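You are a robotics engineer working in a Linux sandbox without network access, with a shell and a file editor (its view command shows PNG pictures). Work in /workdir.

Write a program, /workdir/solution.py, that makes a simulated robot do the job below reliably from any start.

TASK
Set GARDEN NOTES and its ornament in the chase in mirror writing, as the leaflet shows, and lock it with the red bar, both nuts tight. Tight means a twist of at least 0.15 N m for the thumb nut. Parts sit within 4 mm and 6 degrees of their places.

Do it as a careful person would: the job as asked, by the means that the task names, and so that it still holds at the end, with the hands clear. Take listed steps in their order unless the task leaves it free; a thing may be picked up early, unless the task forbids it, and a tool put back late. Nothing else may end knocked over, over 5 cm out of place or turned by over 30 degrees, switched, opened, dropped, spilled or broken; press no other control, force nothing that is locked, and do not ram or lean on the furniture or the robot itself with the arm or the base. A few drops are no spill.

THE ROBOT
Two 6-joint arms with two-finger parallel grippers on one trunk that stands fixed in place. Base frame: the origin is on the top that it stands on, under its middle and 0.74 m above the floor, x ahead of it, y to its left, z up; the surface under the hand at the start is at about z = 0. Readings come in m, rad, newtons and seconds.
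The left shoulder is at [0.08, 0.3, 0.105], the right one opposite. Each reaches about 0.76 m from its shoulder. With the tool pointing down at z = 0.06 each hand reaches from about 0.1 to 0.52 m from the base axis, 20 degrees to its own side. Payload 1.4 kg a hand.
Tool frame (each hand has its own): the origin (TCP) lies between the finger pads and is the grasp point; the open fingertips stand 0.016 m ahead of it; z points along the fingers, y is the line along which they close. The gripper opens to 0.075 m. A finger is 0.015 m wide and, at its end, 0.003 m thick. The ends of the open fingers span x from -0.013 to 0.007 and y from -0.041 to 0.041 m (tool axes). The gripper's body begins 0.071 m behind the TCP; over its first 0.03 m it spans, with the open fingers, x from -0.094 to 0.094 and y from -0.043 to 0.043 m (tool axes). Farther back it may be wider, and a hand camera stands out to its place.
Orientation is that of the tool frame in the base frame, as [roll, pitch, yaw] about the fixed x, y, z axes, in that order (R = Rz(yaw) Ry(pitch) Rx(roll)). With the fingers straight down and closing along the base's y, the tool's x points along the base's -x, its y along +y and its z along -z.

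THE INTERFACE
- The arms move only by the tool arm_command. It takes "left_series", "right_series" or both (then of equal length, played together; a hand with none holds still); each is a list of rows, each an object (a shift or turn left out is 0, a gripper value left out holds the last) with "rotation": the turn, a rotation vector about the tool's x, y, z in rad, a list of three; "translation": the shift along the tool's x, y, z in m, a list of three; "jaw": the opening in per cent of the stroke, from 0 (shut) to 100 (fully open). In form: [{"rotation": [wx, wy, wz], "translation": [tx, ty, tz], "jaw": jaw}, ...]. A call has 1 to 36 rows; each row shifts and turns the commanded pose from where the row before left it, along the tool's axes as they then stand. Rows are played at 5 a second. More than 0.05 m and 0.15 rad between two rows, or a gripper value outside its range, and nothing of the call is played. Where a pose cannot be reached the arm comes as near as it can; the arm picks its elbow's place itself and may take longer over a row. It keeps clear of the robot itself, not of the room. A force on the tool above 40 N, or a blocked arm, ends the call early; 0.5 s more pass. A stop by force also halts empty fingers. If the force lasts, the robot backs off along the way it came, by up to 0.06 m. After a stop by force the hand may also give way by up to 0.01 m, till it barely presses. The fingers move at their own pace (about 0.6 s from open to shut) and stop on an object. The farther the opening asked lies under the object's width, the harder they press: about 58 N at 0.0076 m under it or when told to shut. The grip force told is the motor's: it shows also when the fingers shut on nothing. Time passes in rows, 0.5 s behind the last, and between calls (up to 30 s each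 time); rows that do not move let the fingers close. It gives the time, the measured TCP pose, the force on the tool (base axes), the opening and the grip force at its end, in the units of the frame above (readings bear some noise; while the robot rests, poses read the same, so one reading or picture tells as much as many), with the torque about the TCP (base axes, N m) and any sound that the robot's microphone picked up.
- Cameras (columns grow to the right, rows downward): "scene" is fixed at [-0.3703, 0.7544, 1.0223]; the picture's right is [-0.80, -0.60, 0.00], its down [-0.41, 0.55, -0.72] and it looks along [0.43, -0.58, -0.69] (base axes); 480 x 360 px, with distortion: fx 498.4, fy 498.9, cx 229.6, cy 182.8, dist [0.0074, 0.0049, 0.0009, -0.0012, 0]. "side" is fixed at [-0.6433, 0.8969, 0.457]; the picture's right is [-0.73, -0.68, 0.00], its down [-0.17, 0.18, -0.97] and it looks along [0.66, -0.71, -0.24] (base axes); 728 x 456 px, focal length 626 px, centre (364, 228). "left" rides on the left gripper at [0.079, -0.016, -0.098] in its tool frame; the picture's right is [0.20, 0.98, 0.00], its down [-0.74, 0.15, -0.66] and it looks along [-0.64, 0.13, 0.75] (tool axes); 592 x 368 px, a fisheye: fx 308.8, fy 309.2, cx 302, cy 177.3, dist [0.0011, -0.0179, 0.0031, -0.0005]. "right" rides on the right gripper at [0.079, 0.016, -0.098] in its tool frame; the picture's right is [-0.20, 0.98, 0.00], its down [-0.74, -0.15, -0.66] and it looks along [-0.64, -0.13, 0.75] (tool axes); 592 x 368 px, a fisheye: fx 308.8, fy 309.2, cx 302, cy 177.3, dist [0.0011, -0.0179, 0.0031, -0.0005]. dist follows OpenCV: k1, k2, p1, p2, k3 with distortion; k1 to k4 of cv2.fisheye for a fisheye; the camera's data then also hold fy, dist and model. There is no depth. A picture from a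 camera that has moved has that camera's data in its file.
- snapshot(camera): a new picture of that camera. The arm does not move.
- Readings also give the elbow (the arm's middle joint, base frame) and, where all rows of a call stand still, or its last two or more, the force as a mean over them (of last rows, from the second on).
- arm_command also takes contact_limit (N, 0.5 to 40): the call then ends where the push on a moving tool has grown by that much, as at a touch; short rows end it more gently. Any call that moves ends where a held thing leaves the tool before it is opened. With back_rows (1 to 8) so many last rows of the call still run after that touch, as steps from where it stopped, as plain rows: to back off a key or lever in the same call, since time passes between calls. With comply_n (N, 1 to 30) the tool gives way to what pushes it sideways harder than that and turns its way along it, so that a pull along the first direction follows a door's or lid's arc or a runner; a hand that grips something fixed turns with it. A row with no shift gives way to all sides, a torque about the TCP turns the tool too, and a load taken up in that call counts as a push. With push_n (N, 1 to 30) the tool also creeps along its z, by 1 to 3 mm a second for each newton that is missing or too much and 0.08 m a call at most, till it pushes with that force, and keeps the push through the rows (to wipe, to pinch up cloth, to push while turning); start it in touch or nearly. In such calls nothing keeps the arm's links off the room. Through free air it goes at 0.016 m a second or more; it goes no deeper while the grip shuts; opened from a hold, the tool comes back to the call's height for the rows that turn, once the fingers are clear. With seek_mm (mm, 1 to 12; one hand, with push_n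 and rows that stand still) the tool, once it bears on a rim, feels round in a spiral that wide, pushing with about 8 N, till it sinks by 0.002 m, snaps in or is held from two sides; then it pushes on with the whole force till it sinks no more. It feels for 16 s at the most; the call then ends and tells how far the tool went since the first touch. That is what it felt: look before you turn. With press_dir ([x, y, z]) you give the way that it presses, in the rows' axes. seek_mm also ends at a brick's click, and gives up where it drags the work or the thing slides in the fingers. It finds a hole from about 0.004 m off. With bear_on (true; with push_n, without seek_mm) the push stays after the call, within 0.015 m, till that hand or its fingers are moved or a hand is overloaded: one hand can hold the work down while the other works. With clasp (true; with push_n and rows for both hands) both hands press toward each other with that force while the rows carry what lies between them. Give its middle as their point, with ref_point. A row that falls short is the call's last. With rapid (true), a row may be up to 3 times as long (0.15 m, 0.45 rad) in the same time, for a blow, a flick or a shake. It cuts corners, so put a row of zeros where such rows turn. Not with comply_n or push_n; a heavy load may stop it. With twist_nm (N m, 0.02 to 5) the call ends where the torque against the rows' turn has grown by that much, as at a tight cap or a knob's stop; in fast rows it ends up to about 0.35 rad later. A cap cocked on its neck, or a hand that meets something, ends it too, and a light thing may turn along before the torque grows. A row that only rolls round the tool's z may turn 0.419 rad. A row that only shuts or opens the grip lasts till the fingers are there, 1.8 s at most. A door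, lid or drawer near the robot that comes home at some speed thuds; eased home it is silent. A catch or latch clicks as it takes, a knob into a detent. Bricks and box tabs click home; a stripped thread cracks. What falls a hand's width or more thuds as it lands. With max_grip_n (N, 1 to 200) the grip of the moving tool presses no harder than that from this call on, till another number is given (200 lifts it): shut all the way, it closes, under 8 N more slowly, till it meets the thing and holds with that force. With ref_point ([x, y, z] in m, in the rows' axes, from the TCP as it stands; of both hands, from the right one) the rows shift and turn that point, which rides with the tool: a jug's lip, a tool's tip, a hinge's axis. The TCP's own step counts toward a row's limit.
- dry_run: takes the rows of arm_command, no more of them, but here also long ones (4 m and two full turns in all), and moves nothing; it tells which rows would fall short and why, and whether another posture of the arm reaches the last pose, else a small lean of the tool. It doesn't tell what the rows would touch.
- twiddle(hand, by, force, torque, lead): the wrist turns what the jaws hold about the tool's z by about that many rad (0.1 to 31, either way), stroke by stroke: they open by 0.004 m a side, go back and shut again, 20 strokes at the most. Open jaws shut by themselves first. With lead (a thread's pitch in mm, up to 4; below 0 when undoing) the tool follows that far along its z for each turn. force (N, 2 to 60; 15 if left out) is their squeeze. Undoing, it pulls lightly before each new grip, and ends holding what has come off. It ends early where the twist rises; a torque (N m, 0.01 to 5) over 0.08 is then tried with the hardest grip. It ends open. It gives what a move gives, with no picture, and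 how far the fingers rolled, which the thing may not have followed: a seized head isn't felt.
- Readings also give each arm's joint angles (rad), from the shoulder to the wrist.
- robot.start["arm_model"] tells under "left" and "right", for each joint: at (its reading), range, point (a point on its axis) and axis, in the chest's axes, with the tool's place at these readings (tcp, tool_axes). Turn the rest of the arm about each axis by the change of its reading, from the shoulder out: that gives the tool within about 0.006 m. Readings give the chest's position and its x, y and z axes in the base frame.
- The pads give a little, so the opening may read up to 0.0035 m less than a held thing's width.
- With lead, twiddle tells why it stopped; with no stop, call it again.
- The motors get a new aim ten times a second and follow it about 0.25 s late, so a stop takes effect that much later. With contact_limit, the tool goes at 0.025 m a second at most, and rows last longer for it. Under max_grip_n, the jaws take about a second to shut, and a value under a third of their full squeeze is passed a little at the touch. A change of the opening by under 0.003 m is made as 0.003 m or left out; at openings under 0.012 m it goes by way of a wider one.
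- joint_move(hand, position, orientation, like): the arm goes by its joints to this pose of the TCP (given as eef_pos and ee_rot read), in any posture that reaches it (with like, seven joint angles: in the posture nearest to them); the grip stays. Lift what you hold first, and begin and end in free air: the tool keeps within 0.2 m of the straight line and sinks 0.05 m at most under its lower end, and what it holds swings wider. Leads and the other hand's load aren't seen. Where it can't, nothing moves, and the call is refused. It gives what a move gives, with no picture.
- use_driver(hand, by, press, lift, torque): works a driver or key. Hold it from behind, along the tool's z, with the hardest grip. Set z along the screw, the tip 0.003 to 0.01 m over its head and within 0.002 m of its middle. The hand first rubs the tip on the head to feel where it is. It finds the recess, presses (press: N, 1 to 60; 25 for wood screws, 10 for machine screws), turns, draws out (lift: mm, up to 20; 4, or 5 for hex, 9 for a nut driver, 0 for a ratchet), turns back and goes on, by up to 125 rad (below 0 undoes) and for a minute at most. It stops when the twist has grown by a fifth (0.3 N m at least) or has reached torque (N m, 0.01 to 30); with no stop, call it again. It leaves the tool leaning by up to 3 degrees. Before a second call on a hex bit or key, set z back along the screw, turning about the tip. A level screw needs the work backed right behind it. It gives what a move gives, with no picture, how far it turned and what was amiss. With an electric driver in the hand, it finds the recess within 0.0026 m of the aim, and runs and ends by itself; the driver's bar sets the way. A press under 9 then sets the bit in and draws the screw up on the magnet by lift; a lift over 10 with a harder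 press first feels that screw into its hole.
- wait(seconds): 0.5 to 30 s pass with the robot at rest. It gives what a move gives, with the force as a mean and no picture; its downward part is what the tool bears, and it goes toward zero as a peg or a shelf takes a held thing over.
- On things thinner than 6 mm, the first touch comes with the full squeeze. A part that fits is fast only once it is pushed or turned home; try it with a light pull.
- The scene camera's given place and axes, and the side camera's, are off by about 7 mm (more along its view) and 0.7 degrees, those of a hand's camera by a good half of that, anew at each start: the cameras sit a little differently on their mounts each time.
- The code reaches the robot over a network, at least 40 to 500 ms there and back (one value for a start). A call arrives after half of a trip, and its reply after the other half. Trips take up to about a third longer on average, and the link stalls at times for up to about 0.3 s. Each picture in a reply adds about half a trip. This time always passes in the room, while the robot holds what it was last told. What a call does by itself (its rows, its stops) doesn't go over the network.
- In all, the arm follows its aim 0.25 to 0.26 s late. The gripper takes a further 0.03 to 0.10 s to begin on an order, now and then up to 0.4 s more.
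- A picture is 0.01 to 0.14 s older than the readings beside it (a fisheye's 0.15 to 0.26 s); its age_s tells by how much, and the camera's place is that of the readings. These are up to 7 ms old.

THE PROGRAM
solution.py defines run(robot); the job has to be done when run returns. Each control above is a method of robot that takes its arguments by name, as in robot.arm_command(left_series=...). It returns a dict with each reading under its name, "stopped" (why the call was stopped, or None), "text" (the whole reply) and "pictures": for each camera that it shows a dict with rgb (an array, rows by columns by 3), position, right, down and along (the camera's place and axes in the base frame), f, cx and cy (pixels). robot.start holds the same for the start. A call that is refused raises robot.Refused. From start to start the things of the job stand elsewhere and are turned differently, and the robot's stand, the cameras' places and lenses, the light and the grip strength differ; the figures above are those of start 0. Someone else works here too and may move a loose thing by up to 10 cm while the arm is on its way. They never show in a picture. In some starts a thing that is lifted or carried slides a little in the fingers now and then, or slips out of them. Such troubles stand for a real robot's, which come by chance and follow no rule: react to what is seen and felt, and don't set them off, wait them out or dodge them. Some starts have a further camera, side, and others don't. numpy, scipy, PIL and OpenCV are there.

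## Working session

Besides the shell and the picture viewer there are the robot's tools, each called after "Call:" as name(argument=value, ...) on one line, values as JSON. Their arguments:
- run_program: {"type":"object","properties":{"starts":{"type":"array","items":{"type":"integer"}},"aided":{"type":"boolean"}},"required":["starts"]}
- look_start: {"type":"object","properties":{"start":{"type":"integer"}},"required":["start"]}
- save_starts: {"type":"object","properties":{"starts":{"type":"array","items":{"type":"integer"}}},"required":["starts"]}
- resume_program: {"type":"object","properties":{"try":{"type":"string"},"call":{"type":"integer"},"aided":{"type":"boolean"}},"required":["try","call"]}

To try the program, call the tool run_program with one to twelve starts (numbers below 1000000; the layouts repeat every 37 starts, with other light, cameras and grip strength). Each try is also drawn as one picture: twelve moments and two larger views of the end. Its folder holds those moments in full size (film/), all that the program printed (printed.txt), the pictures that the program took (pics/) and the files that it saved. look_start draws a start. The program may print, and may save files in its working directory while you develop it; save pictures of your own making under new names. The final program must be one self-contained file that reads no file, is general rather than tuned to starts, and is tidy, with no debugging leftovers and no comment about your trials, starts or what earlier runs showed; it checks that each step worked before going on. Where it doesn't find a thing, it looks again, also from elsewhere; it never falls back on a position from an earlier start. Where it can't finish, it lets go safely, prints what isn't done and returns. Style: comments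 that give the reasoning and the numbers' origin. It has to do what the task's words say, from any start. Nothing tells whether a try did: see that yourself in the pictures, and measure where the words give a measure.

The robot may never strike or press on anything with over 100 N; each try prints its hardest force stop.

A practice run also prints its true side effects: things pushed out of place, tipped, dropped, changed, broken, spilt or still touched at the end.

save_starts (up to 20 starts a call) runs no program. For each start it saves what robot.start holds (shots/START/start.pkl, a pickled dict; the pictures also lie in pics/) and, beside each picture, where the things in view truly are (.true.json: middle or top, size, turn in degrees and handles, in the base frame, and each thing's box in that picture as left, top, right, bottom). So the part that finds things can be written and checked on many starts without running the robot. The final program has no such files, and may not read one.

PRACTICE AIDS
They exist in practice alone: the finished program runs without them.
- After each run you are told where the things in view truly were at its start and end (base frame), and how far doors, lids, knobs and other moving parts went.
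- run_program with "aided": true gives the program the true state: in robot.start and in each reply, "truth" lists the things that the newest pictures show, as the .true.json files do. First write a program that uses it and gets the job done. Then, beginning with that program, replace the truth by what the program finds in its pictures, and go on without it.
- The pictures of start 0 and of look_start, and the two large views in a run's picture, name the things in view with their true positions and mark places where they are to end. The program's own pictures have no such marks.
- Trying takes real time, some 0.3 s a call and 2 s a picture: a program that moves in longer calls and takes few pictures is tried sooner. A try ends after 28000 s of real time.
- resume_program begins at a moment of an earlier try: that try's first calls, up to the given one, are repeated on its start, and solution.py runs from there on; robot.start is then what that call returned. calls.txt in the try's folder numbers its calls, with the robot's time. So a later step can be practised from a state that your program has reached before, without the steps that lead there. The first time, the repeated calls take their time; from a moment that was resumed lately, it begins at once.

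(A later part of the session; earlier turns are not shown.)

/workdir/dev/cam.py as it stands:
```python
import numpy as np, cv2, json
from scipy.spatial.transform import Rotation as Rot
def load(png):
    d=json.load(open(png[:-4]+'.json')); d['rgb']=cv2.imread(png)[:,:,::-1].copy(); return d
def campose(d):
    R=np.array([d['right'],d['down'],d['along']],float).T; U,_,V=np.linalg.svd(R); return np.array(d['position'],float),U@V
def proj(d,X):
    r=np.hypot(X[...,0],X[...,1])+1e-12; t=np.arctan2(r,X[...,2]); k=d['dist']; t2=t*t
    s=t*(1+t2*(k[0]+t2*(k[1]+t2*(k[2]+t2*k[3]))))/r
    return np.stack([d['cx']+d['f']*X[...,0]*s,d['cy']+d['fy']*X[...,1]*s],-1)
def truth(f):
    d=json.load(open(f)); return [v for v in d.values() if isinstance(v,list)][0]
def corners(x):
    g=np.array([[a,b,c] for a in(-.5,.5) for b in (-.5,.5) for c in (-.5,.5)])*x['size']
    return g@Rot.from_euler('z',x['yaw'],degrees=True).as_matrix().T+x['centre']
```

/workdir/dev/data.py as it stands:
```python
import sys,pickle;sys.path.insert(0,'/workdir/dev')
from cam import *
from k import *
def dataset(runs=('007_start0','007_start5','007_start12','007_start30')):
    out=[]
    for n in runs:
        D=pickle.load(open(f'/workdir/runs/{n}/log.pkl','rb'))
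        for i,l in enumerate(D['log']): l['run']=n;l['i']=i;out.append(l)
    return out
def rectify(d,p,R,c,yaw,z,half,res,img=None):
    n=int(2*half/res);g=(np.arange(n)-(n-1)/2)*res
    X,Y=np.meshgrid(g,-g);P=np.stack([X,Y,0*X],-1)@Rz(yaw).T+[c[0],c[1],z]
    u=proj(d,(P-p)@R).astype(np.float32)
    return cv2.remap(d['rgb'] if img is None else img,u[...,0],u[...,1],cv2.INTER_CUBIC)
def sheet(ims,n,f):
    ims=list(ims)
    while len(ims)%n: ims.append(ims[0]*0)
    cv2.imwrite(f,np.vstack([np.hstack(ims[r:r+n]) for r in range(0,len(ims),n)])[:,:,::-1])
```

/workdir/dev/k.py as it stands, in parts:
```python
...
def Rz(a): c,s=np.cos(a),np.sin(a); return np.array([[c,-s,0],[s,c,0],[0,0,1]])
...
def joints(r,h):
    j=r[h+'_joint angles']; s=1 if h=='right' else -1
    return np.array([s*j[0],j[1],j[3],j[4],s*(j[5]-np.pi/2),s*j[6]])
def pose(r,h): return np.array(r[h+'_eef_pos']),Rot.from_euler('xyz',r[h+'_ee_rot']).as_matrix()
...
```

View /tmp/m1.png

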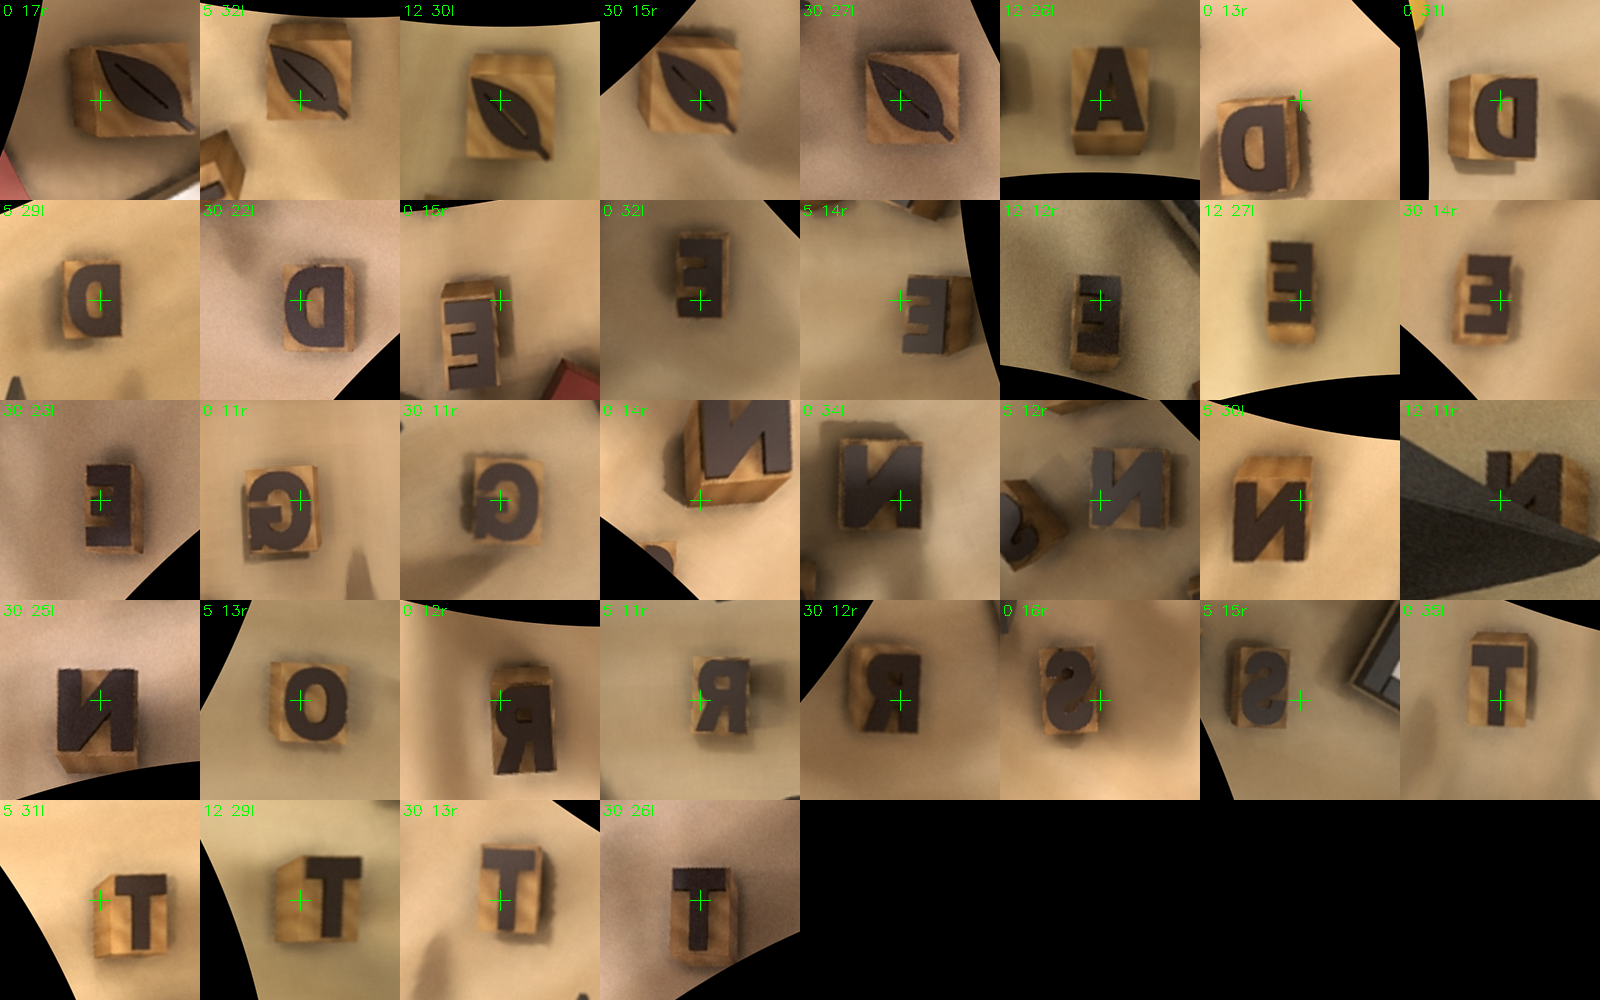

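```bash
cd /workdir; python3 - <<'E'
import sys;sys.path.insert(0,'dev')
from data import *
L=dataset();ims=[]
for l in L:
    if 'chase' in l['tag'] and l['run'] in('007_start0','007_start30'):
        d=l['pic'];p,R=campose(d)
        t=[t for t in l['truth'] if 'chase' in t['name']][0]
        im=rectify(d,p,R,t['centre'],np.radians(t['yaw']),.004,.125,.00078)
        cv2.putText(im,f"{l['run'][9:]} {l['i']}{l['h'][0]}",(2,15),0,.5,(0,255,0))
        cv2.rectangle(im,(160-117,160-110),(160+117,160+110),(0,255,0));ims.append(im)
sheet(ims[:20],5,'/tmp/m1.png')
E
```

```text
(no output)
```

View /tmp/m1.png

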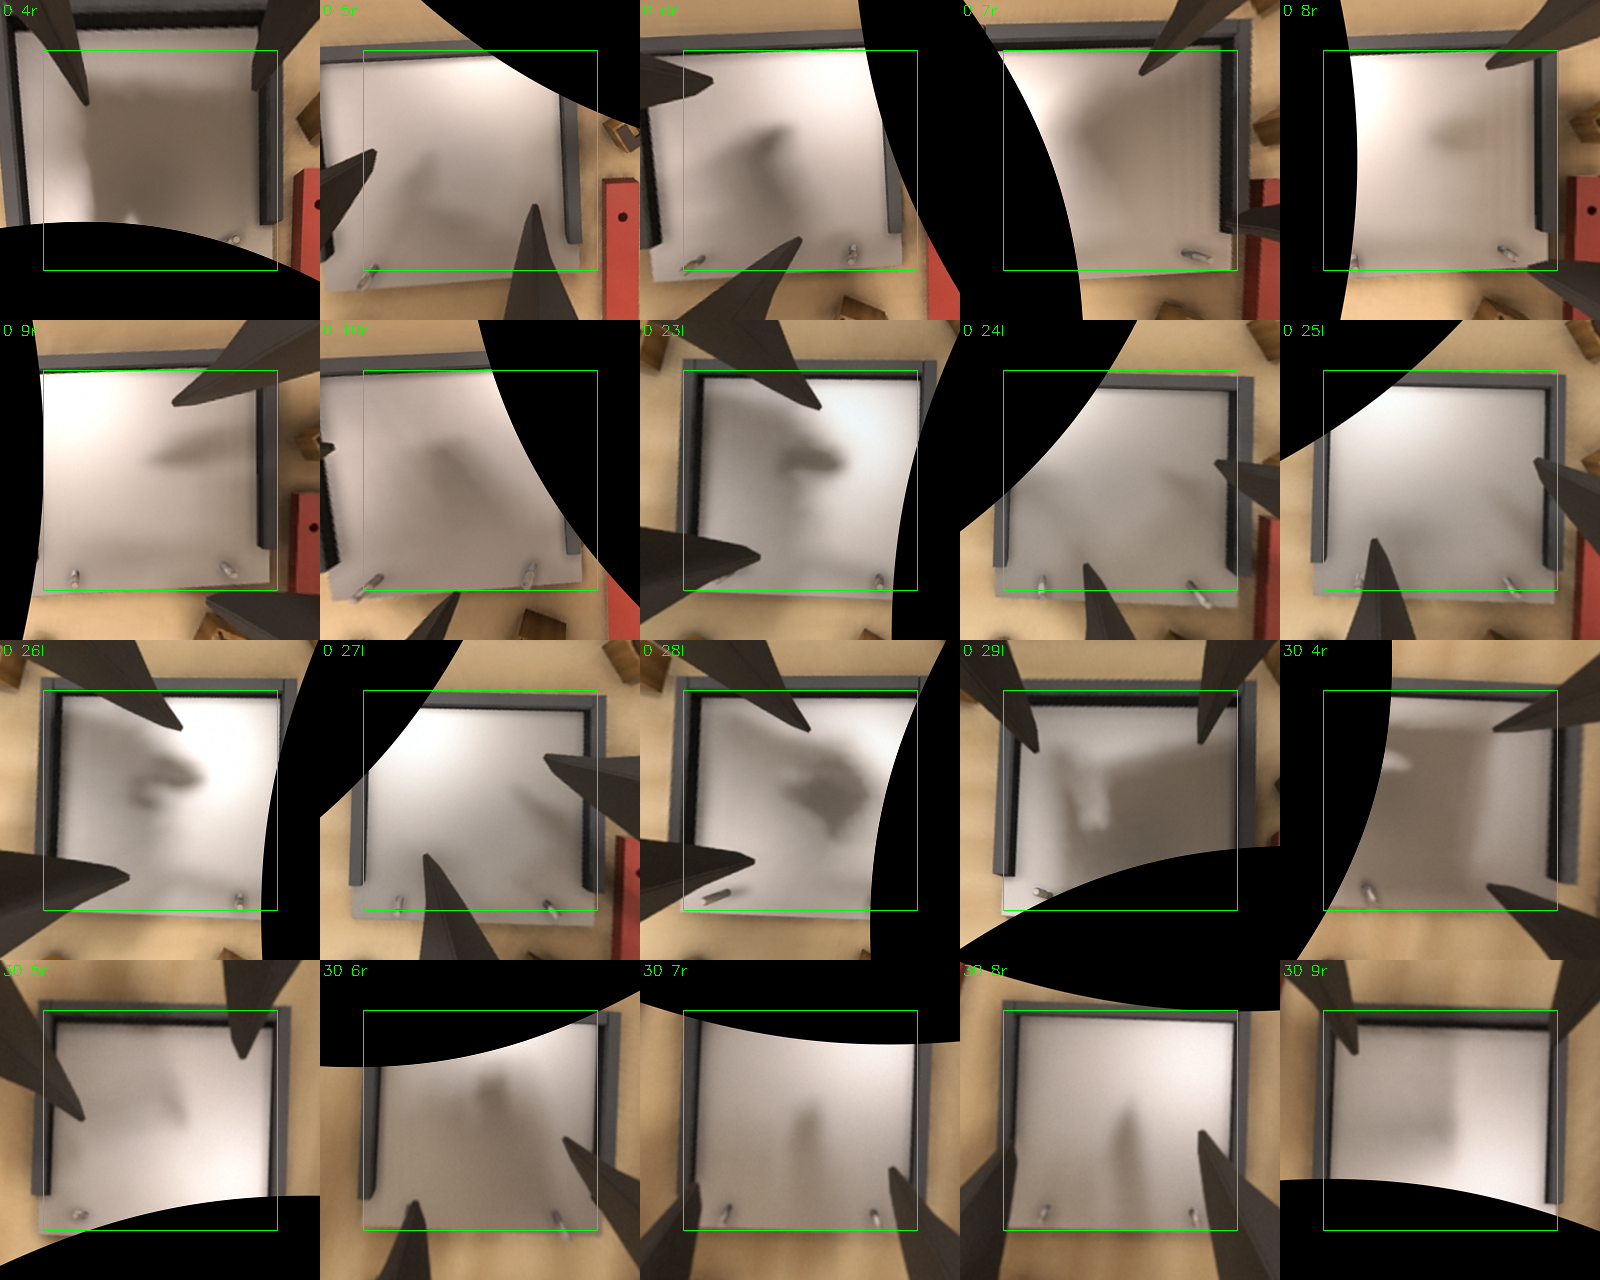

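```bash
cd /workdir; python3 - <<'E'
import sys;sys.path.insert(0,'dev')
from data import *
np.set_printoptions(precision=1,suppress=True,linewidth=200)
ims=[]
for h in ('left','right'):
    acc=[]
    for i in range(37):
        s=pickle.load(open(f'shots/{i}/start.pkl','rb'));d=s['pictures'][h]
        acc.append(d['rgb'].astype(np.float32))
        p,R=campose(d);tp,tR=pose(s,h)
        if i<8: print(i,h,(p-tp)@tR*1000,np.degrees(Rot.from_matrix(tR.T@R).as_euler('xyz')),d['f'],d['dist'],s[h+'_gripper_width'])
    ims.append(cv2.resize(np.clip(np.mean(acc,0)*1.5,0,255).astype(np.uint8),None,fx=1.5,fy=1.5))
L=dataset()
for l in (L[0],L[19]): ims.append(cv2.resize(np.clip(l['pic']['rgb']*1.8,0,255).astype(np.uint8),None,fx=1.5,fy=1.5))
sheet(ims,2,'/tmp/m1.png')
E
```

```text
0 left [ 79.9 -15.9 -97.7] [-41.1   0.   78.3] 308.8 [ 0. -0.  0. -0.] 0.0751
1 left [ 79.5 -17.6 -97.8] [-41.    0.   78.3] 308.8 [ 0. -0.  0. -0.] 0.0749
2 left [ 79.4 -17.1 -97.7] [-40.9  -0.1  78.2] 308.8 [ 0. -0.  0. -0.] 0.075
3 left [ 79.7 -15.8 -98. ] [-40.9   0.   78.3] 308.8 [ 0. -0.  0. -0.] 0.075
4 left [ 77.2 -17.4 -97.9] [-41.    0.   78.2] 308.8 [ 0. -0.  0. -0.] 0.0751
5 left [ 79.2 -15.9 -96.6] [-40.9  -0.   78.3] 308.8 [ 0. -0.  0. -0.] 0.075
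6 left [ 78.5 -14.8 -97.8] [-41.   -0.   78.3] 308.8 [ 0. -0.  0. -0.] 0.075
7 left [ 78.7 -15.3 -97.7] [-41.    0.   78.3] 308.8 [ 0. -0.  0. -0.] 0.075
0 right [ 79.9  16.2 -98.2] [-41.1   0.  101.7] 308.8 [ 0. -0.  0. -0.] 0.0751
1 right [ 78.8  14.9 -98.3] [-41.   -0.  101.7] 308.8 [ 0. -0.  0. -0.] 0.0749
2 right [ 79.   15.1 -98.4] [-41.   -0.  101.6] 308.8 [ 0. -0.  0. -0.] 0.075
3 right [ 79.7  16.3 -98.1] [-40.9  -0.  101.7] 308.8 [ 0. -0.  0. -0.] 0.075
4 right [ 77.   16.  -98.4] [-41.   -0.  101.7] 308.8 [ 0. -0.  0. -0.] 0.0751
5 right [ 80.1  15.7 -98.5] [-41.   -0.1 101.8] 308.8 [ 0. -0.  0. -0.] 0.075
6 right [ 79.2  17.4 -98.4] [-41.1   0.  101.7] 308.8 [ 0. -0.  0. -0.] 0.075
7 right [ 79.3  17.  -98.1] [-41.   -0.  101.7] 308.8 [ 0. -0.  0. -0.] 0.075
```

View /tmp/m1.png

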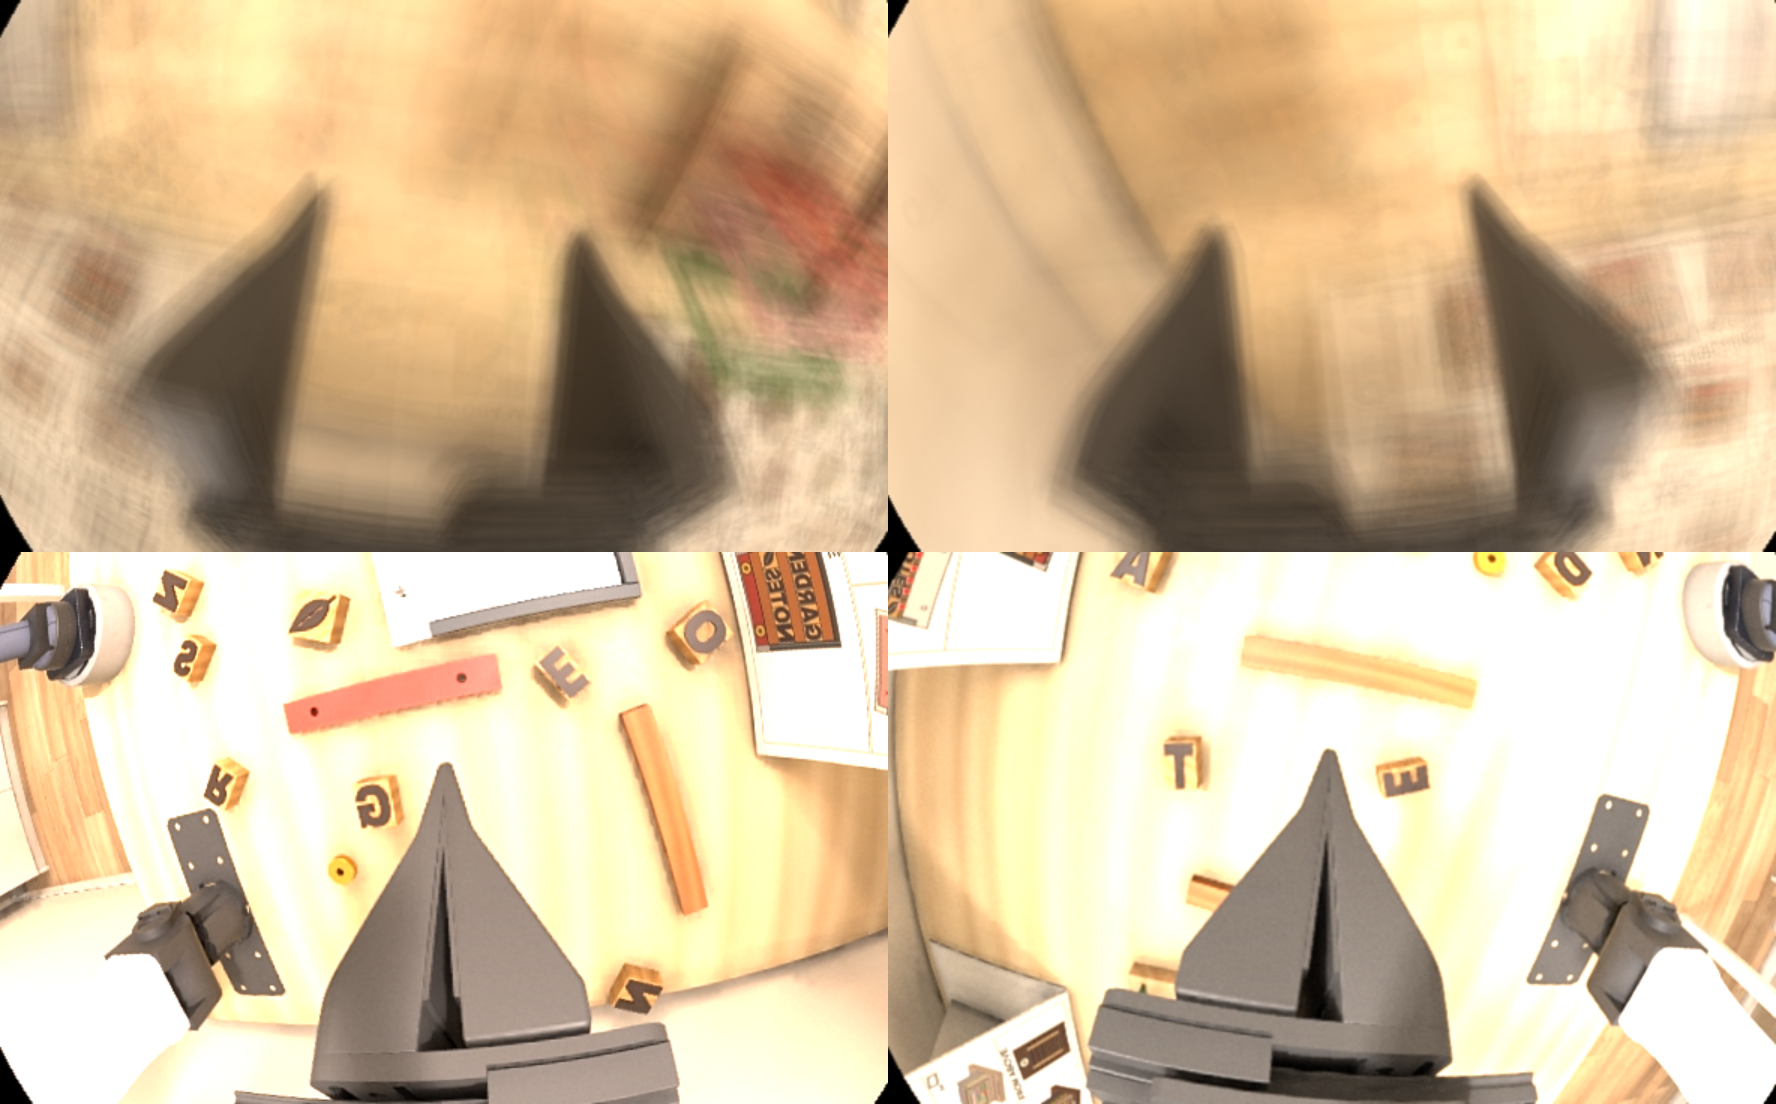

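```bash
cd /workdir
python3 - <<'E'
import sys;sys.path.insert(0,'dev')
from data import *
L=dataset()
pick={'leaf':('007_start30',27),'a':('007_start12',26),'d':('007_start5',29),'e':('007_start30',14),'g':('007_start0',11),'n':('007_start5',12),'o':('007_start5',13),'r':('007_start5',11),'s':('007_start5',15),'t':('007_start5',31)}
G={};ims=[]
for k,(run,i) in pick.items():
    l=[l for l in L if l['run']==run and l['i']==i][0]
    d=l['pic'];p,R=campose(d);tp,tR=pose(l['r'],l['h'])
    t=min([t for t in l['truth'] if t['name']==l['tag']],key=lambda t:np.linalg.norm(np.array(t['centre'])-tp))
    im=rectify(d,p,R,t['centre'],np.radians(t['yaw']),.023,.04,.0001).astype(np.float32)
    im=cv2.GaussianBlur(im,(0,0),2);Y=(im[...,0]-im[...,2])/(im.sum(-1)+60)
    m=((Y<0.5*(np.percentile(Y[200:600,200:600],10)+np.median(Y)))&(im.sum(-1)>20)).astype(np.uint8)
    n,lab,st,ce=cv2.connectedComponentsWithStats(m)
    j=min([j for j in range(1,n) if st[j,4]>15000],key=lambda j:np.hypot(*(ce[j]-400)))
    cs,_=cv2.findContours((lab==j).astype(np.uint8),cv2.RETR_CCOMP,cv2.CHAIN_APPROX_NONE)
    x,y,w,hh=st[j,:4];print(k,w,hh)
    v=np.clip(im*1.5,0,255).astype(np.uint8)
    cv2.drawContours(v,cs,-1,(0,255,0),1)
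    v=v[max(0,y+hh//2-190):,max(0,x+w//2-190):][:380,:380].copy()
    for g in range(-3,4):
        for g2 in range(-3,4): cv2.circle(v,(190+50*g,190+50*g2),2,(0,255,255),-1)
    ims.append(v)
sheet(ims,5,'/tmp/m1.png')
E
```

```text
leaf 323 306
a 254 309
d 200 276
e 166 296
g 240 303
n 284 300
o 230 276
r 190 280
s 170 286
t 181 280
```

View /tmp/m1.png

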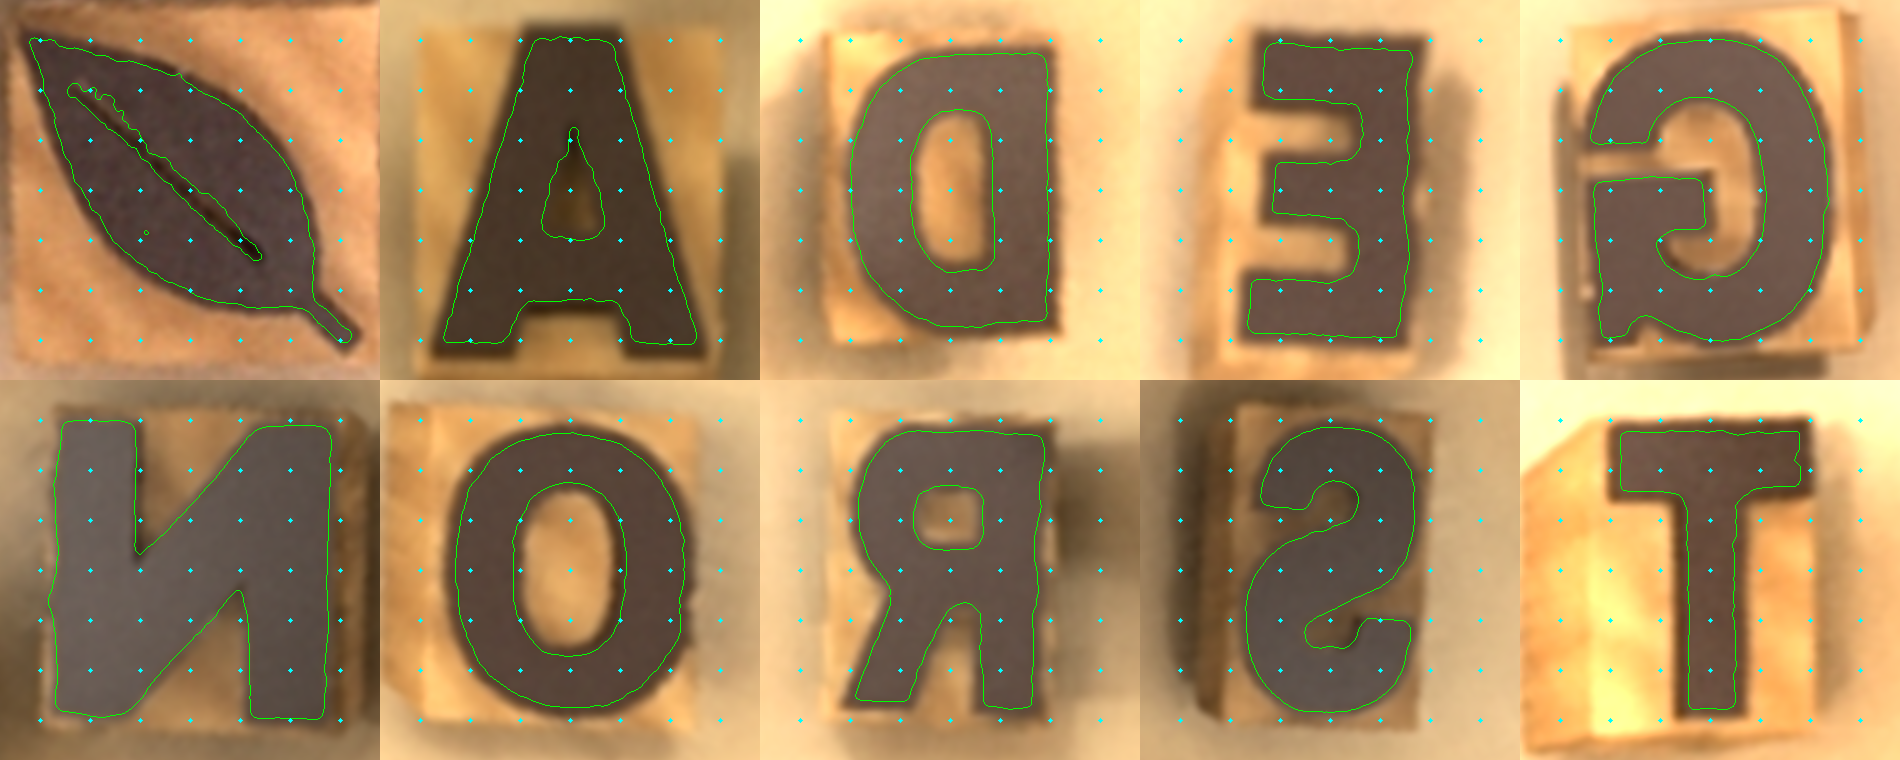

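```bash
cd /workdir; cat > dev/glyph0.py <<'E'
import numpy as np
def arc(cx,cy,a,b,t0,t1,n,e=2.3):
    t=np.radians(np.linspace(t0,t1,n));c,s=np.cos(t),np.sin(t)
    return [(cx+a*np.sign(x)*abs(x)**(2/e),cy+b*np.sign(y)*abs(y)**(2/e)) for x,y in zip(c,s)]
def px(pts,cx=190,cy=190,s=1.0): return [((x-cx)*.1*s,(cy-y)*.1*s) for x,y in pts]
G={
'E':[[(8.5,15),(-8,15),(-8,8.5),(2,8.5),(2,3.4),(-6.5,3.4),(-6.5,-3),(2,-3),(2,-8.5),(-8.5,-8.5),(-8.5,-15),(8.5,-15)]],
'T':[[(10,15),(-10,15),(-10,8.3),(-3.3,8.3),(-3.3,-15),(3.3,-15),(3.3,8.3),(10,8.3)]],
'N':[[(14,15),(6,15),(-6,1),(-6,15),(-14,15),(-14,-15),(-6,-15),(6,-1),(6,-15),(14,-15)]],
'A':[[(4.7,15),(-4.7,15),(-13.5,-15),(-5.3,-15),(-4,-10),(4,-10),(5.3,-15),(13.5,-15)],[(0,6),(2.8,-4),(-2.8,-4)]],
'O':[arc(0,0,13,15.4,0,360,25)[:-1],arc(0,0,5.6,8.6,360,0,17)[:-1]],
'D':[[(11.3,15)]+arc(1,0,12.3,15,90,270,13)+[(11.3,-15)],[(4.2,8.5),(4.2,-8.5)]+arc(1,0,5,8.5,270,90,9)],
'G':[px([(190,32),(150,38),(115,55),(90,85),(75,120),(70,148),(137,148),(148,118),(165,103),(185,98),(210,105),(230,130),(240,165),(240,205),(232,245),(212,270),(187,276),(160,268),(142,245),(140,234),(190,234),(190,172),(70,172),(70,342),(112,342),(122,318),(150,336),(190,346),(235,338),(275,310),(302,265),(314,215),(314,165),(302,115),(275,68),(235,40)],192,189,.975)],
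'R':[px([(290,45),(180,45),(140,52),(110,72),(95,105),(94,150),(104,180),(126,208),(85,330),(155,330),(190,225),(218,225),(218,330),(290,330)],188,188,1.05),px([(218,108),(218,166),(180,166),(162,156),(158,137),(162,118),(180,108)],188,188,1.05)],
'S':[px([(192,43),(160,48),(132,68),(118,98),(116,130),(172,130),(178,110),(195,103),(212,112),(214,130),(198,146),(160,160),(128,180),(108,210),(102,245),(110,285),(132,318),(162,334),(190,337),(222,332),(252,312),(270,280),(274,238),(218,238),(210,260),(190,268),(170,260),(168,243),(185,230),(225,212),(255,190),(273,160),(278,125),(272,90),(252,62),(222,47)],190,190,1.04)],
'*':[px([(25,30),(42,95),(60,160),(82,215),(115,260),(160,292),(215,310),(265,315),(300,314),(345,352),(362,333),(318,295),(322,250),(314,200),(292,152),(258,112),(210,82),(150,62),(90,46)],193,190,.95)],
}
G={k:[np.array(l,float) for l in v] for k,v in G.items()}
E
cat > dev/v0.py <<'E'
import sys;sys.path.insert(0,'/workdir/dev')
from data import *
from scipy.optimize import least_squares
MM=1e-3
NONE,TABLE,WOOD,INK,STICK,RED,BRASS,PLATE,WALL,STEEL,GRIP=range(11)
WIDTH=dict(N=32,E=20,D=26,R=24,A=30,G=27,S=21,T=23,O=29);WIDTH['*']=35
def rect(x0,x1,y0,y1): return np.array([(x1,y1),(x0,y1),(x0,y0),(x1,y0)],float)
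def circle(x,y,r,n=16,s=1): t=s*np.arange(n)*2*np.pi/n; return np.c_[x+r*np.cos(t),y+r*np.sin(t)]
class Prism:
    def __init__(s,loops,z0,z1,mat,step):
        s.mat=mat;s.z=np.array([z0,z1])*MM;P=np.vstack(loops)
        s.lo=np.r_[P.min(0),z0]*MM;s.hi=np.r_[P.max(0),z1]*MM;s.grid=None
        if len(P)>4:
            s.grid=np.zeros(np.ceil((P.max(0)-P.min(0))*5)[::-1].astype(int)+2,np.uint8)
            cv2.fillPoly(s.grid,[np.round((l-P.min(0))*5*16).astype(np.int32) for l in loops],1,shift=4)
        A=P;B=np.vstack([np.roll(l,-1,0) for l in loops]);L=np.linalg.norm(B-A,axis=1)
        n=np.maximum(1,np.round(L/step)).astype(int) if step else np.zeros(len(A),int)
        s.seg=np.repeat(np.arange(len(A)),n);s.frac=np.concatenate([(np.arange(k)+.5)/max(k,1) for k in n])
        s.xy=(A[s.seg]+(B-A)[s.seg]*s.frac[:,None])*MM;s.t=((B-A)/L[:,None])[s.seg]
    def hit(s,o,d):
        a=(s.lo-o)/d;b=(s.hi-o)/d;t0=np.minimum(a,b).max(1);t1=np.maximum(a,b).min(1)
        t=np.where((t0<t1)&(t0>0),t0,np.inf)
        k=np.nonzero(t<np.inf)[0]
        if s.grid is not None and len(k):
            ts=t0[k,None]+(t1-t0)[k,None]*np.linspace(0,1,7)
            g=np.round((o[:2]+ts[...,None]*d[k,None,:2]-s.lo[:2])*5000).astype(int)
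            m=s.grid[g[...,1],g[...,0]]>0
            t[k]=np.where(m,ts,np.inf).min(1)
        return t
def shape(kind,P):
    if kind in WIDTH:
        w=WIDTH[kind]/2
        return [Prism(P['G'][kind],P['body'],P['top'],INK,1.0),Prism([rect(-w,w,-17,17)],0,P['body'],WOOD,0)]
    if kind=='stick': return [Prism([rect(-P['sl'],P['sl'],-P['sw'],P['sw'])],0,P['sh'],STICK,3)]
    if kind=='bar': return [Prism([rect(-P['bl'],P['bl'],-P['bw'],P['bw'])],0,P['bh'],RED,3)]
    if kind=='nut': return [Prism([circle(0,0,P['nr'],24)],0,P['nh'],BRASS,3)]
    if kind=='chase':
        X,Y,i,hd,e=P['X'],P['Y'],P['in'],P['head'],P['end']
        return [Prism([rect(-X,X,-Y,Y)],0,P['floor'],PLATE,4)]+[Prism([r],P['floor'],P['wall'],WALL,4) for r in (rect(-X,-i,e,Y),rect(i,X,e,Y),rect(-i,i,hd,Y))]
class Thing:
    def __init__(s,kind,x,y,yaw,z=0): s.kind=kind;s.p=np.array([x,y,z],float);s.R=Rz(yaw)
def unproj(d,u):
    m=(u-[d['cx'],d['cy']])/[d['f'],d['fy']];r=np.hypot(m[...,0],m[...,1])+1e-12;t=r.copy();k=d['dist']
    for _ in range(5): t2=t*t;t=r/(1+t2*(k[0]+t2*(k[1]+t2*(k[2]+t2*k[3]))))
    return np.concatenate([m*(np.sin(t)/r)[...,None],np.cos(t)[...,None]],-1)
def cast(things,S,o,d):
    t=np.where(d[:,2]<0,-o[2]/np.minimum(d[:,2],-1e-9),1e3);m=np.full(len(d),TABLE)
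    for th in things:
        ol=(o-th.p)@th.R;c=-ol;rad=.13 if th.kind=='chase' else .085 if th.kind in('stick','bar') else .035
        dl=d@th.R;k=np.nonzero(c@c-(dl@c)**2<rad*rad)[0]
        if not len(k): continue
        dl=dl[k]+1e-12
        for pr in S[th.kind]:
            x=pr.hit(ol,dl);b=x<t[k];t[k[b]]=x[b];m[k[b]]=pr.mat
    return t,m
Yv=np.array([1,.3,-1.5]);Lv=np.array([.33,.33,.33])*1.5
W=np.zeros((11,11,3))
for o in (TABLE,WOOD,STICK): W[INK,o]=-Yv*.5-Lv*.5;W[PLATE,o]=-Yv;W[WALL,o]=-Yv*.5-Lv*.5
W[WALL,PLATE]=-Lv;W[STICK,TABLE]=[2.2,-3,0];W[RED,TABLE]=[1.2,-1.7,0];W[BRASS,TABLE]=[.5,.7,-2]
def samples(d,p,R,things,S,mask,only=None,gap=1.5):
    rec=[]
    for i,th in enumerate(things):
        if only is not None and i not in only: continue
        o=(p-th.p)@th.R
        for j,pr in enumerate(S[th.kind]):
            if not len(pr.xy): continue
            n=np.c_[pr.t[:,1],-pr.t[:,0]];low=((o[:2]-pr.xy)*n).sum(1)>0
            X=np.c_[pr.xy,np.where(low,pr.z[0],pr.z[1])];N=len(X)
            rec.append(np.c_[X,X@th.R.T+th.p,np.c_[pr.t,np.zeros(N)]@th.R.T,np.full(N,i),np.full(N,j),np.arange(N),low,np.full(N,pr.mat)])
    A=np.vstack(rec);u=proj(d,(A[:,3:6]-p)@R)
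    k=(u[:,0]>4)&(u[:,1]>4)&(u[:,0]<587)&(u[:,1]<363)&(((A[:,3:6]-p)@R)[:,2]>0);A=A[k];u=u[k]
    k=mask[u[:,1].astype(int),u[:,0].astype(int)]==0;A=A[k];u=u[k]
    tt=proj(d,(A[:,3:6]+A[:,6:9]*1e-4-p)@R)-u;tt/=np.linalg.norm(tt,axis=1)[:,None];n=np.c_[-tt[:,1],tt[:,0]]
    t,m=cast(things,S,p,unproj(d,np.vstack([u-n*gap,u+n*gap,u-n*.3]))@R.T);t=t.reshape(3,-1);m=m.reshape(3,-1)
    w=W[m[0],m[1]];k=(m[0]==A[:,13])&w.any(1)&(t[2]>np.linalg.norm(A[:,3:6]-p,axis=1)-.012)
    return dict(X=A[k,:3],Xw=A[k,3:6],id=A[k,9:13].astype(int),u=u[k],n=n[k],w=w[k],mi=m[0][k],mo=m[1][k])
def search(img,s,rng):
    st=max(.5,rng/10);o=np.arange(-rng-2*st,rng+2.01*st,st)
    g=(s['u'][:,None]+s['n'][:,None]*o[None,:,None]).astype(np.float32)
    v=cv2.remap(img,g[...,0],g[...,1],cv2.INTER_LINEAR,borderMode=cv2.BORDER_REPLICATE)
    f=(v*s['w'][:,None]).sum(-1);gr=(f[:,:-2]-f[:,2:])/(v.mean((1,2))[:,None]+10)/(2*st);o=o[1:-1]
    j=(gr[:,1:-1]*np.exp(-.5*(o[1:-1]/rng)**2)).argmax(1)+1;i=np.arange(len(j))
    a,b,c=gr[i,j-1],gr[i,j],gr[i,j+1];peak=(b>=a)&(b>=c)
    off=o[j]+st*np.clip(.5*(a-c)/np.minimum(a-2*b+c,-1e-9),-.5,.5)
    return off,np.where(peak,b,0)
KIND={'type chase':'chase','spacing stick':'stick','leaf block':'*','red clamp bar':'bar'}
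def tthings(T): return [Thing(KIND.get(t['name']) or t['name'][7].upper(),*t['centre'][:2],np.radians(t['yaw'])) for t in T]
def crude_mask(l):
    m=np.zeros((368,592),np.uint8);shut=l['r'][l['h']+'_gripper_width']<.03
    P=[[(297,125),(270,180),(205,280),(130,290),(130,368),(480,368),(480,290),(390,270),(325,175)]] if shut else [[(215,138),(195,145),(90,300),(90,368),(260,368),(245,290),(232,160)],[(385,100),(372,120),(400,300),(400,368),(520,368),(550,270),(470,185)],[(90,325),(550,320),(550,368),(90,368)]]
    for q in P:
        q=np.array(q)
        if l['h']=='left' and not shut: q[:,0]=596-q[:,0]
        cv2.fillPoly(m,[q.astype(np.int32)],1)
    m=cv2.dilate(m,np.ones((9,9),np.uint8));yy,xx=np.mgrid[:368,:592];m[np.hypot(xx-302,yy-177)>300]=1
    return m
def fitcam(l,p,R,things,S,ranges,prior=(.02,.1)):
    d=l['pic'];img=d['rgb'].astype(np.float32);mask=crude_mask(l);p0,R0=p,R
    for rng in ranges:
        s=samples(d,p,R,things,S,mask)
        if len(s['u'])<10: return p,R,0,0,9
        off,g=search(cv2.GaussianBlur(img,(0,0),max(.6,rng/8)),s,rng);tgt=s['u']+s['n']*off[:,None];w=np.clip(g/.08*max(1,rng/8),0,1)
        def res(v):
            R2=Rot.from_rotvec(v[3:]).as_matrix()@R
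            return np.r_[w*((proj(d,(s['Xw']-p-v[:3])@R2)-tgt)*s['n']).sum(1),(p+v[:3]-p0)/prior[0],Rot.from_matrix(R2@R0.T).as_rotvec()/prior[1]]
        r=least_squares(res,np.zeros(6),loss='cauchy',f_scale=max(.7,rng/4),x_scale=[1e-3]*3+[4e-3]*3,max_nfev=8)
        p=p+r.x[:3];R=Rot.from_rotvec(r.x[3:]).as_matrix()@R
    e=r.fun[:-6][w>.5]/w[w>.5]
    return p,R,len(w),np.sum(abs(e)<1.2)/len(w),np.median(abs(e)) if len(e) else 9
def overlay(l,p,R,things,S,k=2):
    d=l['pic'];s=samples(d,p,R,things,S,crude_mask(l));im=cv2.resize(d['rgb'],None,fx=k,fy=k,interpolation=cv2.INTER_CUBIC)
    for u in s['u']: cv2.circle(im,tuple(np.round((u*k+(k-1)/2)*4).astype(int)),3,(0,255,0),-1,shift=2)
    return im
E
cat > dev/boot.py <<'E'
from v0 import *
from glyph0 import G
np.set_printoptions(precision=1,suppress=True,linewidth=200)
P=dict(G=G,body=20,top=23,sl=80,sw=10.5,sh=13,bl=80,bw=12,bh=10,nr=10,nh=10,X=91,Y=85.5,head=75.5,end=-60,floor=3,wall=15);P['in']=81
S={k:shape(k,P) for k in list(WIDTH)+['stick','chase','bar','nut']}
L=dataset();rng=np.random.default_rng(0)
def apply(l,v):
    p,R=campose(l['pic']);tp,tR=pose(l['r'],l['h']);dR=tR@Rot.from_rotvec(v[3:]).as_matrix()@tR.T
    return tp+tR@v[:3]+dR@(p-tp),dR@R
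def err(l,p2,R2):
    p,R=campose(l['pic']);tp,tR=pose(l['r'],l['h']);dR=R2@R.T
    return np.r_[(p2-dR@(p-tp)-tp)@tR,Rot.from_matrix(tR.T@dR@tR).as_rotvec()]
prev={}
for l in L:
    th=tthings(l['truth']);key=(l['run'],l['h']);best=None
    for k in range(14):
        base=np.median(prev[key][-3:],0) if key in prev else np.zeros(6)
        v=base+(k>0)*rng.normal(size=6)*np.r_[[.004]*3,[.035]*3]
        r=fitcam(l,*apply(l,v),th,S,[20,14,10,7,5,3,2])
        if best is None or r[3]>best[3]: best=r
        if best[3]>.62: break
    l['p'],l['R'],n,q,e=best;l['q']=q;l['e']=err(l,*best[:2])
    if q>.55: prev.setdefault(key,[]).append(l['e'])
    if l['run']=='007_start0': print(l['i'],l['h'][0],l['tag'][:8],k,n,'%.2f %.2f'%(q,e),l['e'][:3]*1000,np.degrees(l['e'][3:]),np.degrees(joints(l['r'],l['h'])).round(),flush=True)
print(np.histogram([l['q'] for l in L],np.arange(0,1.1,.1))[0])
pickle.dump((L,P),open('/tmp/boot.pkl','wb'))
sheet([overlay(l,l['p'],l['R'],tthings(l['truth']),S,1.5) for l in (L[1],L[6],L[21],L[26])],2,'/tmp/m1.png')
E
cd dev; export OMP_NUM_THREADS=1 OPENBLAS_NUM_THREADS=1; time python3 boot.py
```

```text
0 r survey 0 1112 0.83 0.23 [-5.1  6.5  7.6] [2.9 0.6 4.3] [  0.   3.  91.  86. -24.  89.]
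1 r survey 0 1058 0.83 0.24 [-11.2   4.3   6.8] [3.2 0.1 4.7] [ 25.   3.  91.  86. -25.  90.]
2 r survey 0 1017 0.79 0.28 [-16.3  -1.6   5.3] [3.3 0.6 4.8] [ 50.   3.  91.  86. -25.  91.]
3 r survey 0 603 0.86 0.19 [-17.9  -8.1   6.5] [3.5 0.4 4.8] [ 75.   3.  91.  86. -25.  90.]
4 r type cha 13 472 0.46 0.31 [ 5.4 -4.5  0.6] [-0.2  2.4  2. ] [41. 29. 78. 62.  7. 35.]
5 r type cha 13 632 0.27 0.43 [-5.3 -0.8 18.3] [-3.4  0.5  2.1] [  50.   24.   86.   65.   11. -111.]
6 r type cha 13 538 0.32 0.40 [10.7 10.5 19.4] [-1.9 -0.4  6.6] [ 49.  39.  60.  84.   8. -69.]
7 r type cha 0 693 0.62 0.35 [-13.3  -2.7  14.8] [ 4.1 -0.2  2.1] [38. 32. 72. 78.  7. 99.]
8 r type cha 0 879 0.75 0.24 [-14.5   3.3  13. ] [ 3.9 -1.5  3.2] [ 34.  26.  72.  79.  -5. 112.]
9 r type cha 0 708 0.77 0.20 [-13.7   3.   10.2] [ 3.6 -1.2  4. ] [ 29.  22.  82.  70. -17. 111.]
10 r type cha 0 783 0.77 0.23 [11.7  8.5 11.3] [-3.9 -1.4  4. ] [ 42.  32.  68.  78. -10. -88.]
11 r letter g 0 384 0.79 0.35 [-1.1  8.9  4.6] [2.  1.4 4.2] [-14.  -3. 132.  62. -22.  64.]
12 r letter r 8 479 0.63 0.28 [  7.  -10.2  10.2] [-0.6  3.5  2.9] [ 58. -18. 132.  62.   0.   6.]
13 r letter d 0 508 0.67 0.35 [16.6  1.8 18.9] [-3.8  2.1  2.6] [ 81.  43.  64.  83.   8. -39.]
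14 r letter n 1 437 0.68 0.35 [22.4 -0.7 11.3] [-3.4  2.6  3.2] [ 81.   8. 107.  54.  -6. -28.]
15 r letter e 1 791 0.70 0.21 [ 4.8 11.3 15.8] [-3.5 -2.4  2.8] [  36.   13.  105.   59.    7. -106.]
16 r letter s 13 481 0.36 0.33 [ 5.3 -2.2 -4.5] [-0.1  4.2  3. ] [ 60.  25.  98.  78. -10.  25.]
17 r leaf blo 0 1069 0.73 0.30 [10.4 -8.2 11. ] [-1.9  3.6  3.2] [ 51.   8. 108.  54.  -2. -10.]
18 r spacing  0 291 0.70 0.30 [ 3.7  1.8 14.4] [-3.9 -0.8  2.2] [ 20.  33.  82.  68.  16. -76.]
19 l survey 0 566 0.82 0.18 [-6.5  6.1  5. ] [ 0.6 -1.8 -1.1] [ -0.   3.  91.  86.  25. -90.]
20 l survey 0 557 0.78 0.17 [-4.8  4.6  7.2] [ 0.3 -2.8 -1.1] [-25.   3.  91.  86.  25. -90.]
21 l survey 0 1056 0.71 0.30 [-8.8  4.6  7.9] [ 0.5 -2.5 -1.2] [-50.   3.  91.  86.  25. -90.]
22 l survey 0 1001 0.78 0.34 [-7.5  3.6  7.3] [-0.1 -3.  -1.5] [-75.   3.  90.  87.  25. -90.]
23 l type cha 0 539 0.70 0.19 [-6.   2.6  6.9] [ 0.5 -2.7 -1.4] [ -36.   34.   72.   69.   17. -105.]
24 l type cha 0 807 0.69 0.19 [-0.6  6.6  3.3] [ 0.4  1.3 -1.6] [-51.  44.  51.  84.   1.  90.]
25 l type cha 0 702 0.68 0.25 [-1.4  7.   2.8] [ 1.   1.1 -1.2] [-56.  39.  58.  81. -14.  97.]
26 l type cha 0 515 0.72 0.25 [-6.   2.7  8.3] [ 0.3 -2.9 -1.4] [ -35.   33.   76.   66.   18. -107.]
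27 l type cha 0 564 0.66 0.16 [-1.3  7.4  3.2] [ 0.1  1.  -1.4] [-57.  45.  55.  81. -16.  83.]
28 l type cha 6 391 0.62 0.23 [-4.3  3.4  7.8] [ 0.5 -3.  -1. ] [ -40.   38.   68.   73.    4. -108.]
29 l type cha 13 582 0.57 0.25 [-4.9  3.8  4.5] [-1.1 -1.6 -1.4] [-44.  47.  46.  82.  -4. -47.]
30 l spacing  0 367 0.73 0.35 [-5.8  3.2  4.3] [ 1.  -1.8 -1.4] [ -15.   -2.  122.   59.    3. -111.]
31 l letter d 0 842 0.65 0.33 [1.3 7.  4.4] [-0.8  1.5 -1.5] [-69.   5. 110.  58.  11.  56.]
32 l letter e 6 412 0.64 0.34 [-5.4  6.7  3. ] [-1.8 -0.8 -1.2] [-25.  18. 102.  73.  -2.  10.]
33 l spacing  0 197 0.88 0.11 [-5.8  6.9  7.2] [ 0.4 -0.6 -1.6] [ 36.  -0. 127.  53.  19. -89.]
34 l letter n 0 631 0.68 0.40 [-8.2  6.6  6.1] [-1.7 -1.7 -1.5] [-69.  36.  77.  81.   8. -30.]
35 l letter t 0 248 0.71 0.30 [-4.6  4.5  4.9] [-0.5 -1.9 -1.4] [  2.  28.  84.  70.   4. -67.]
[ 0  1  5  2  1 11 50 44 14  0]
real	0m54.779s
user	0m52.743s
sys	0m1.701s
```

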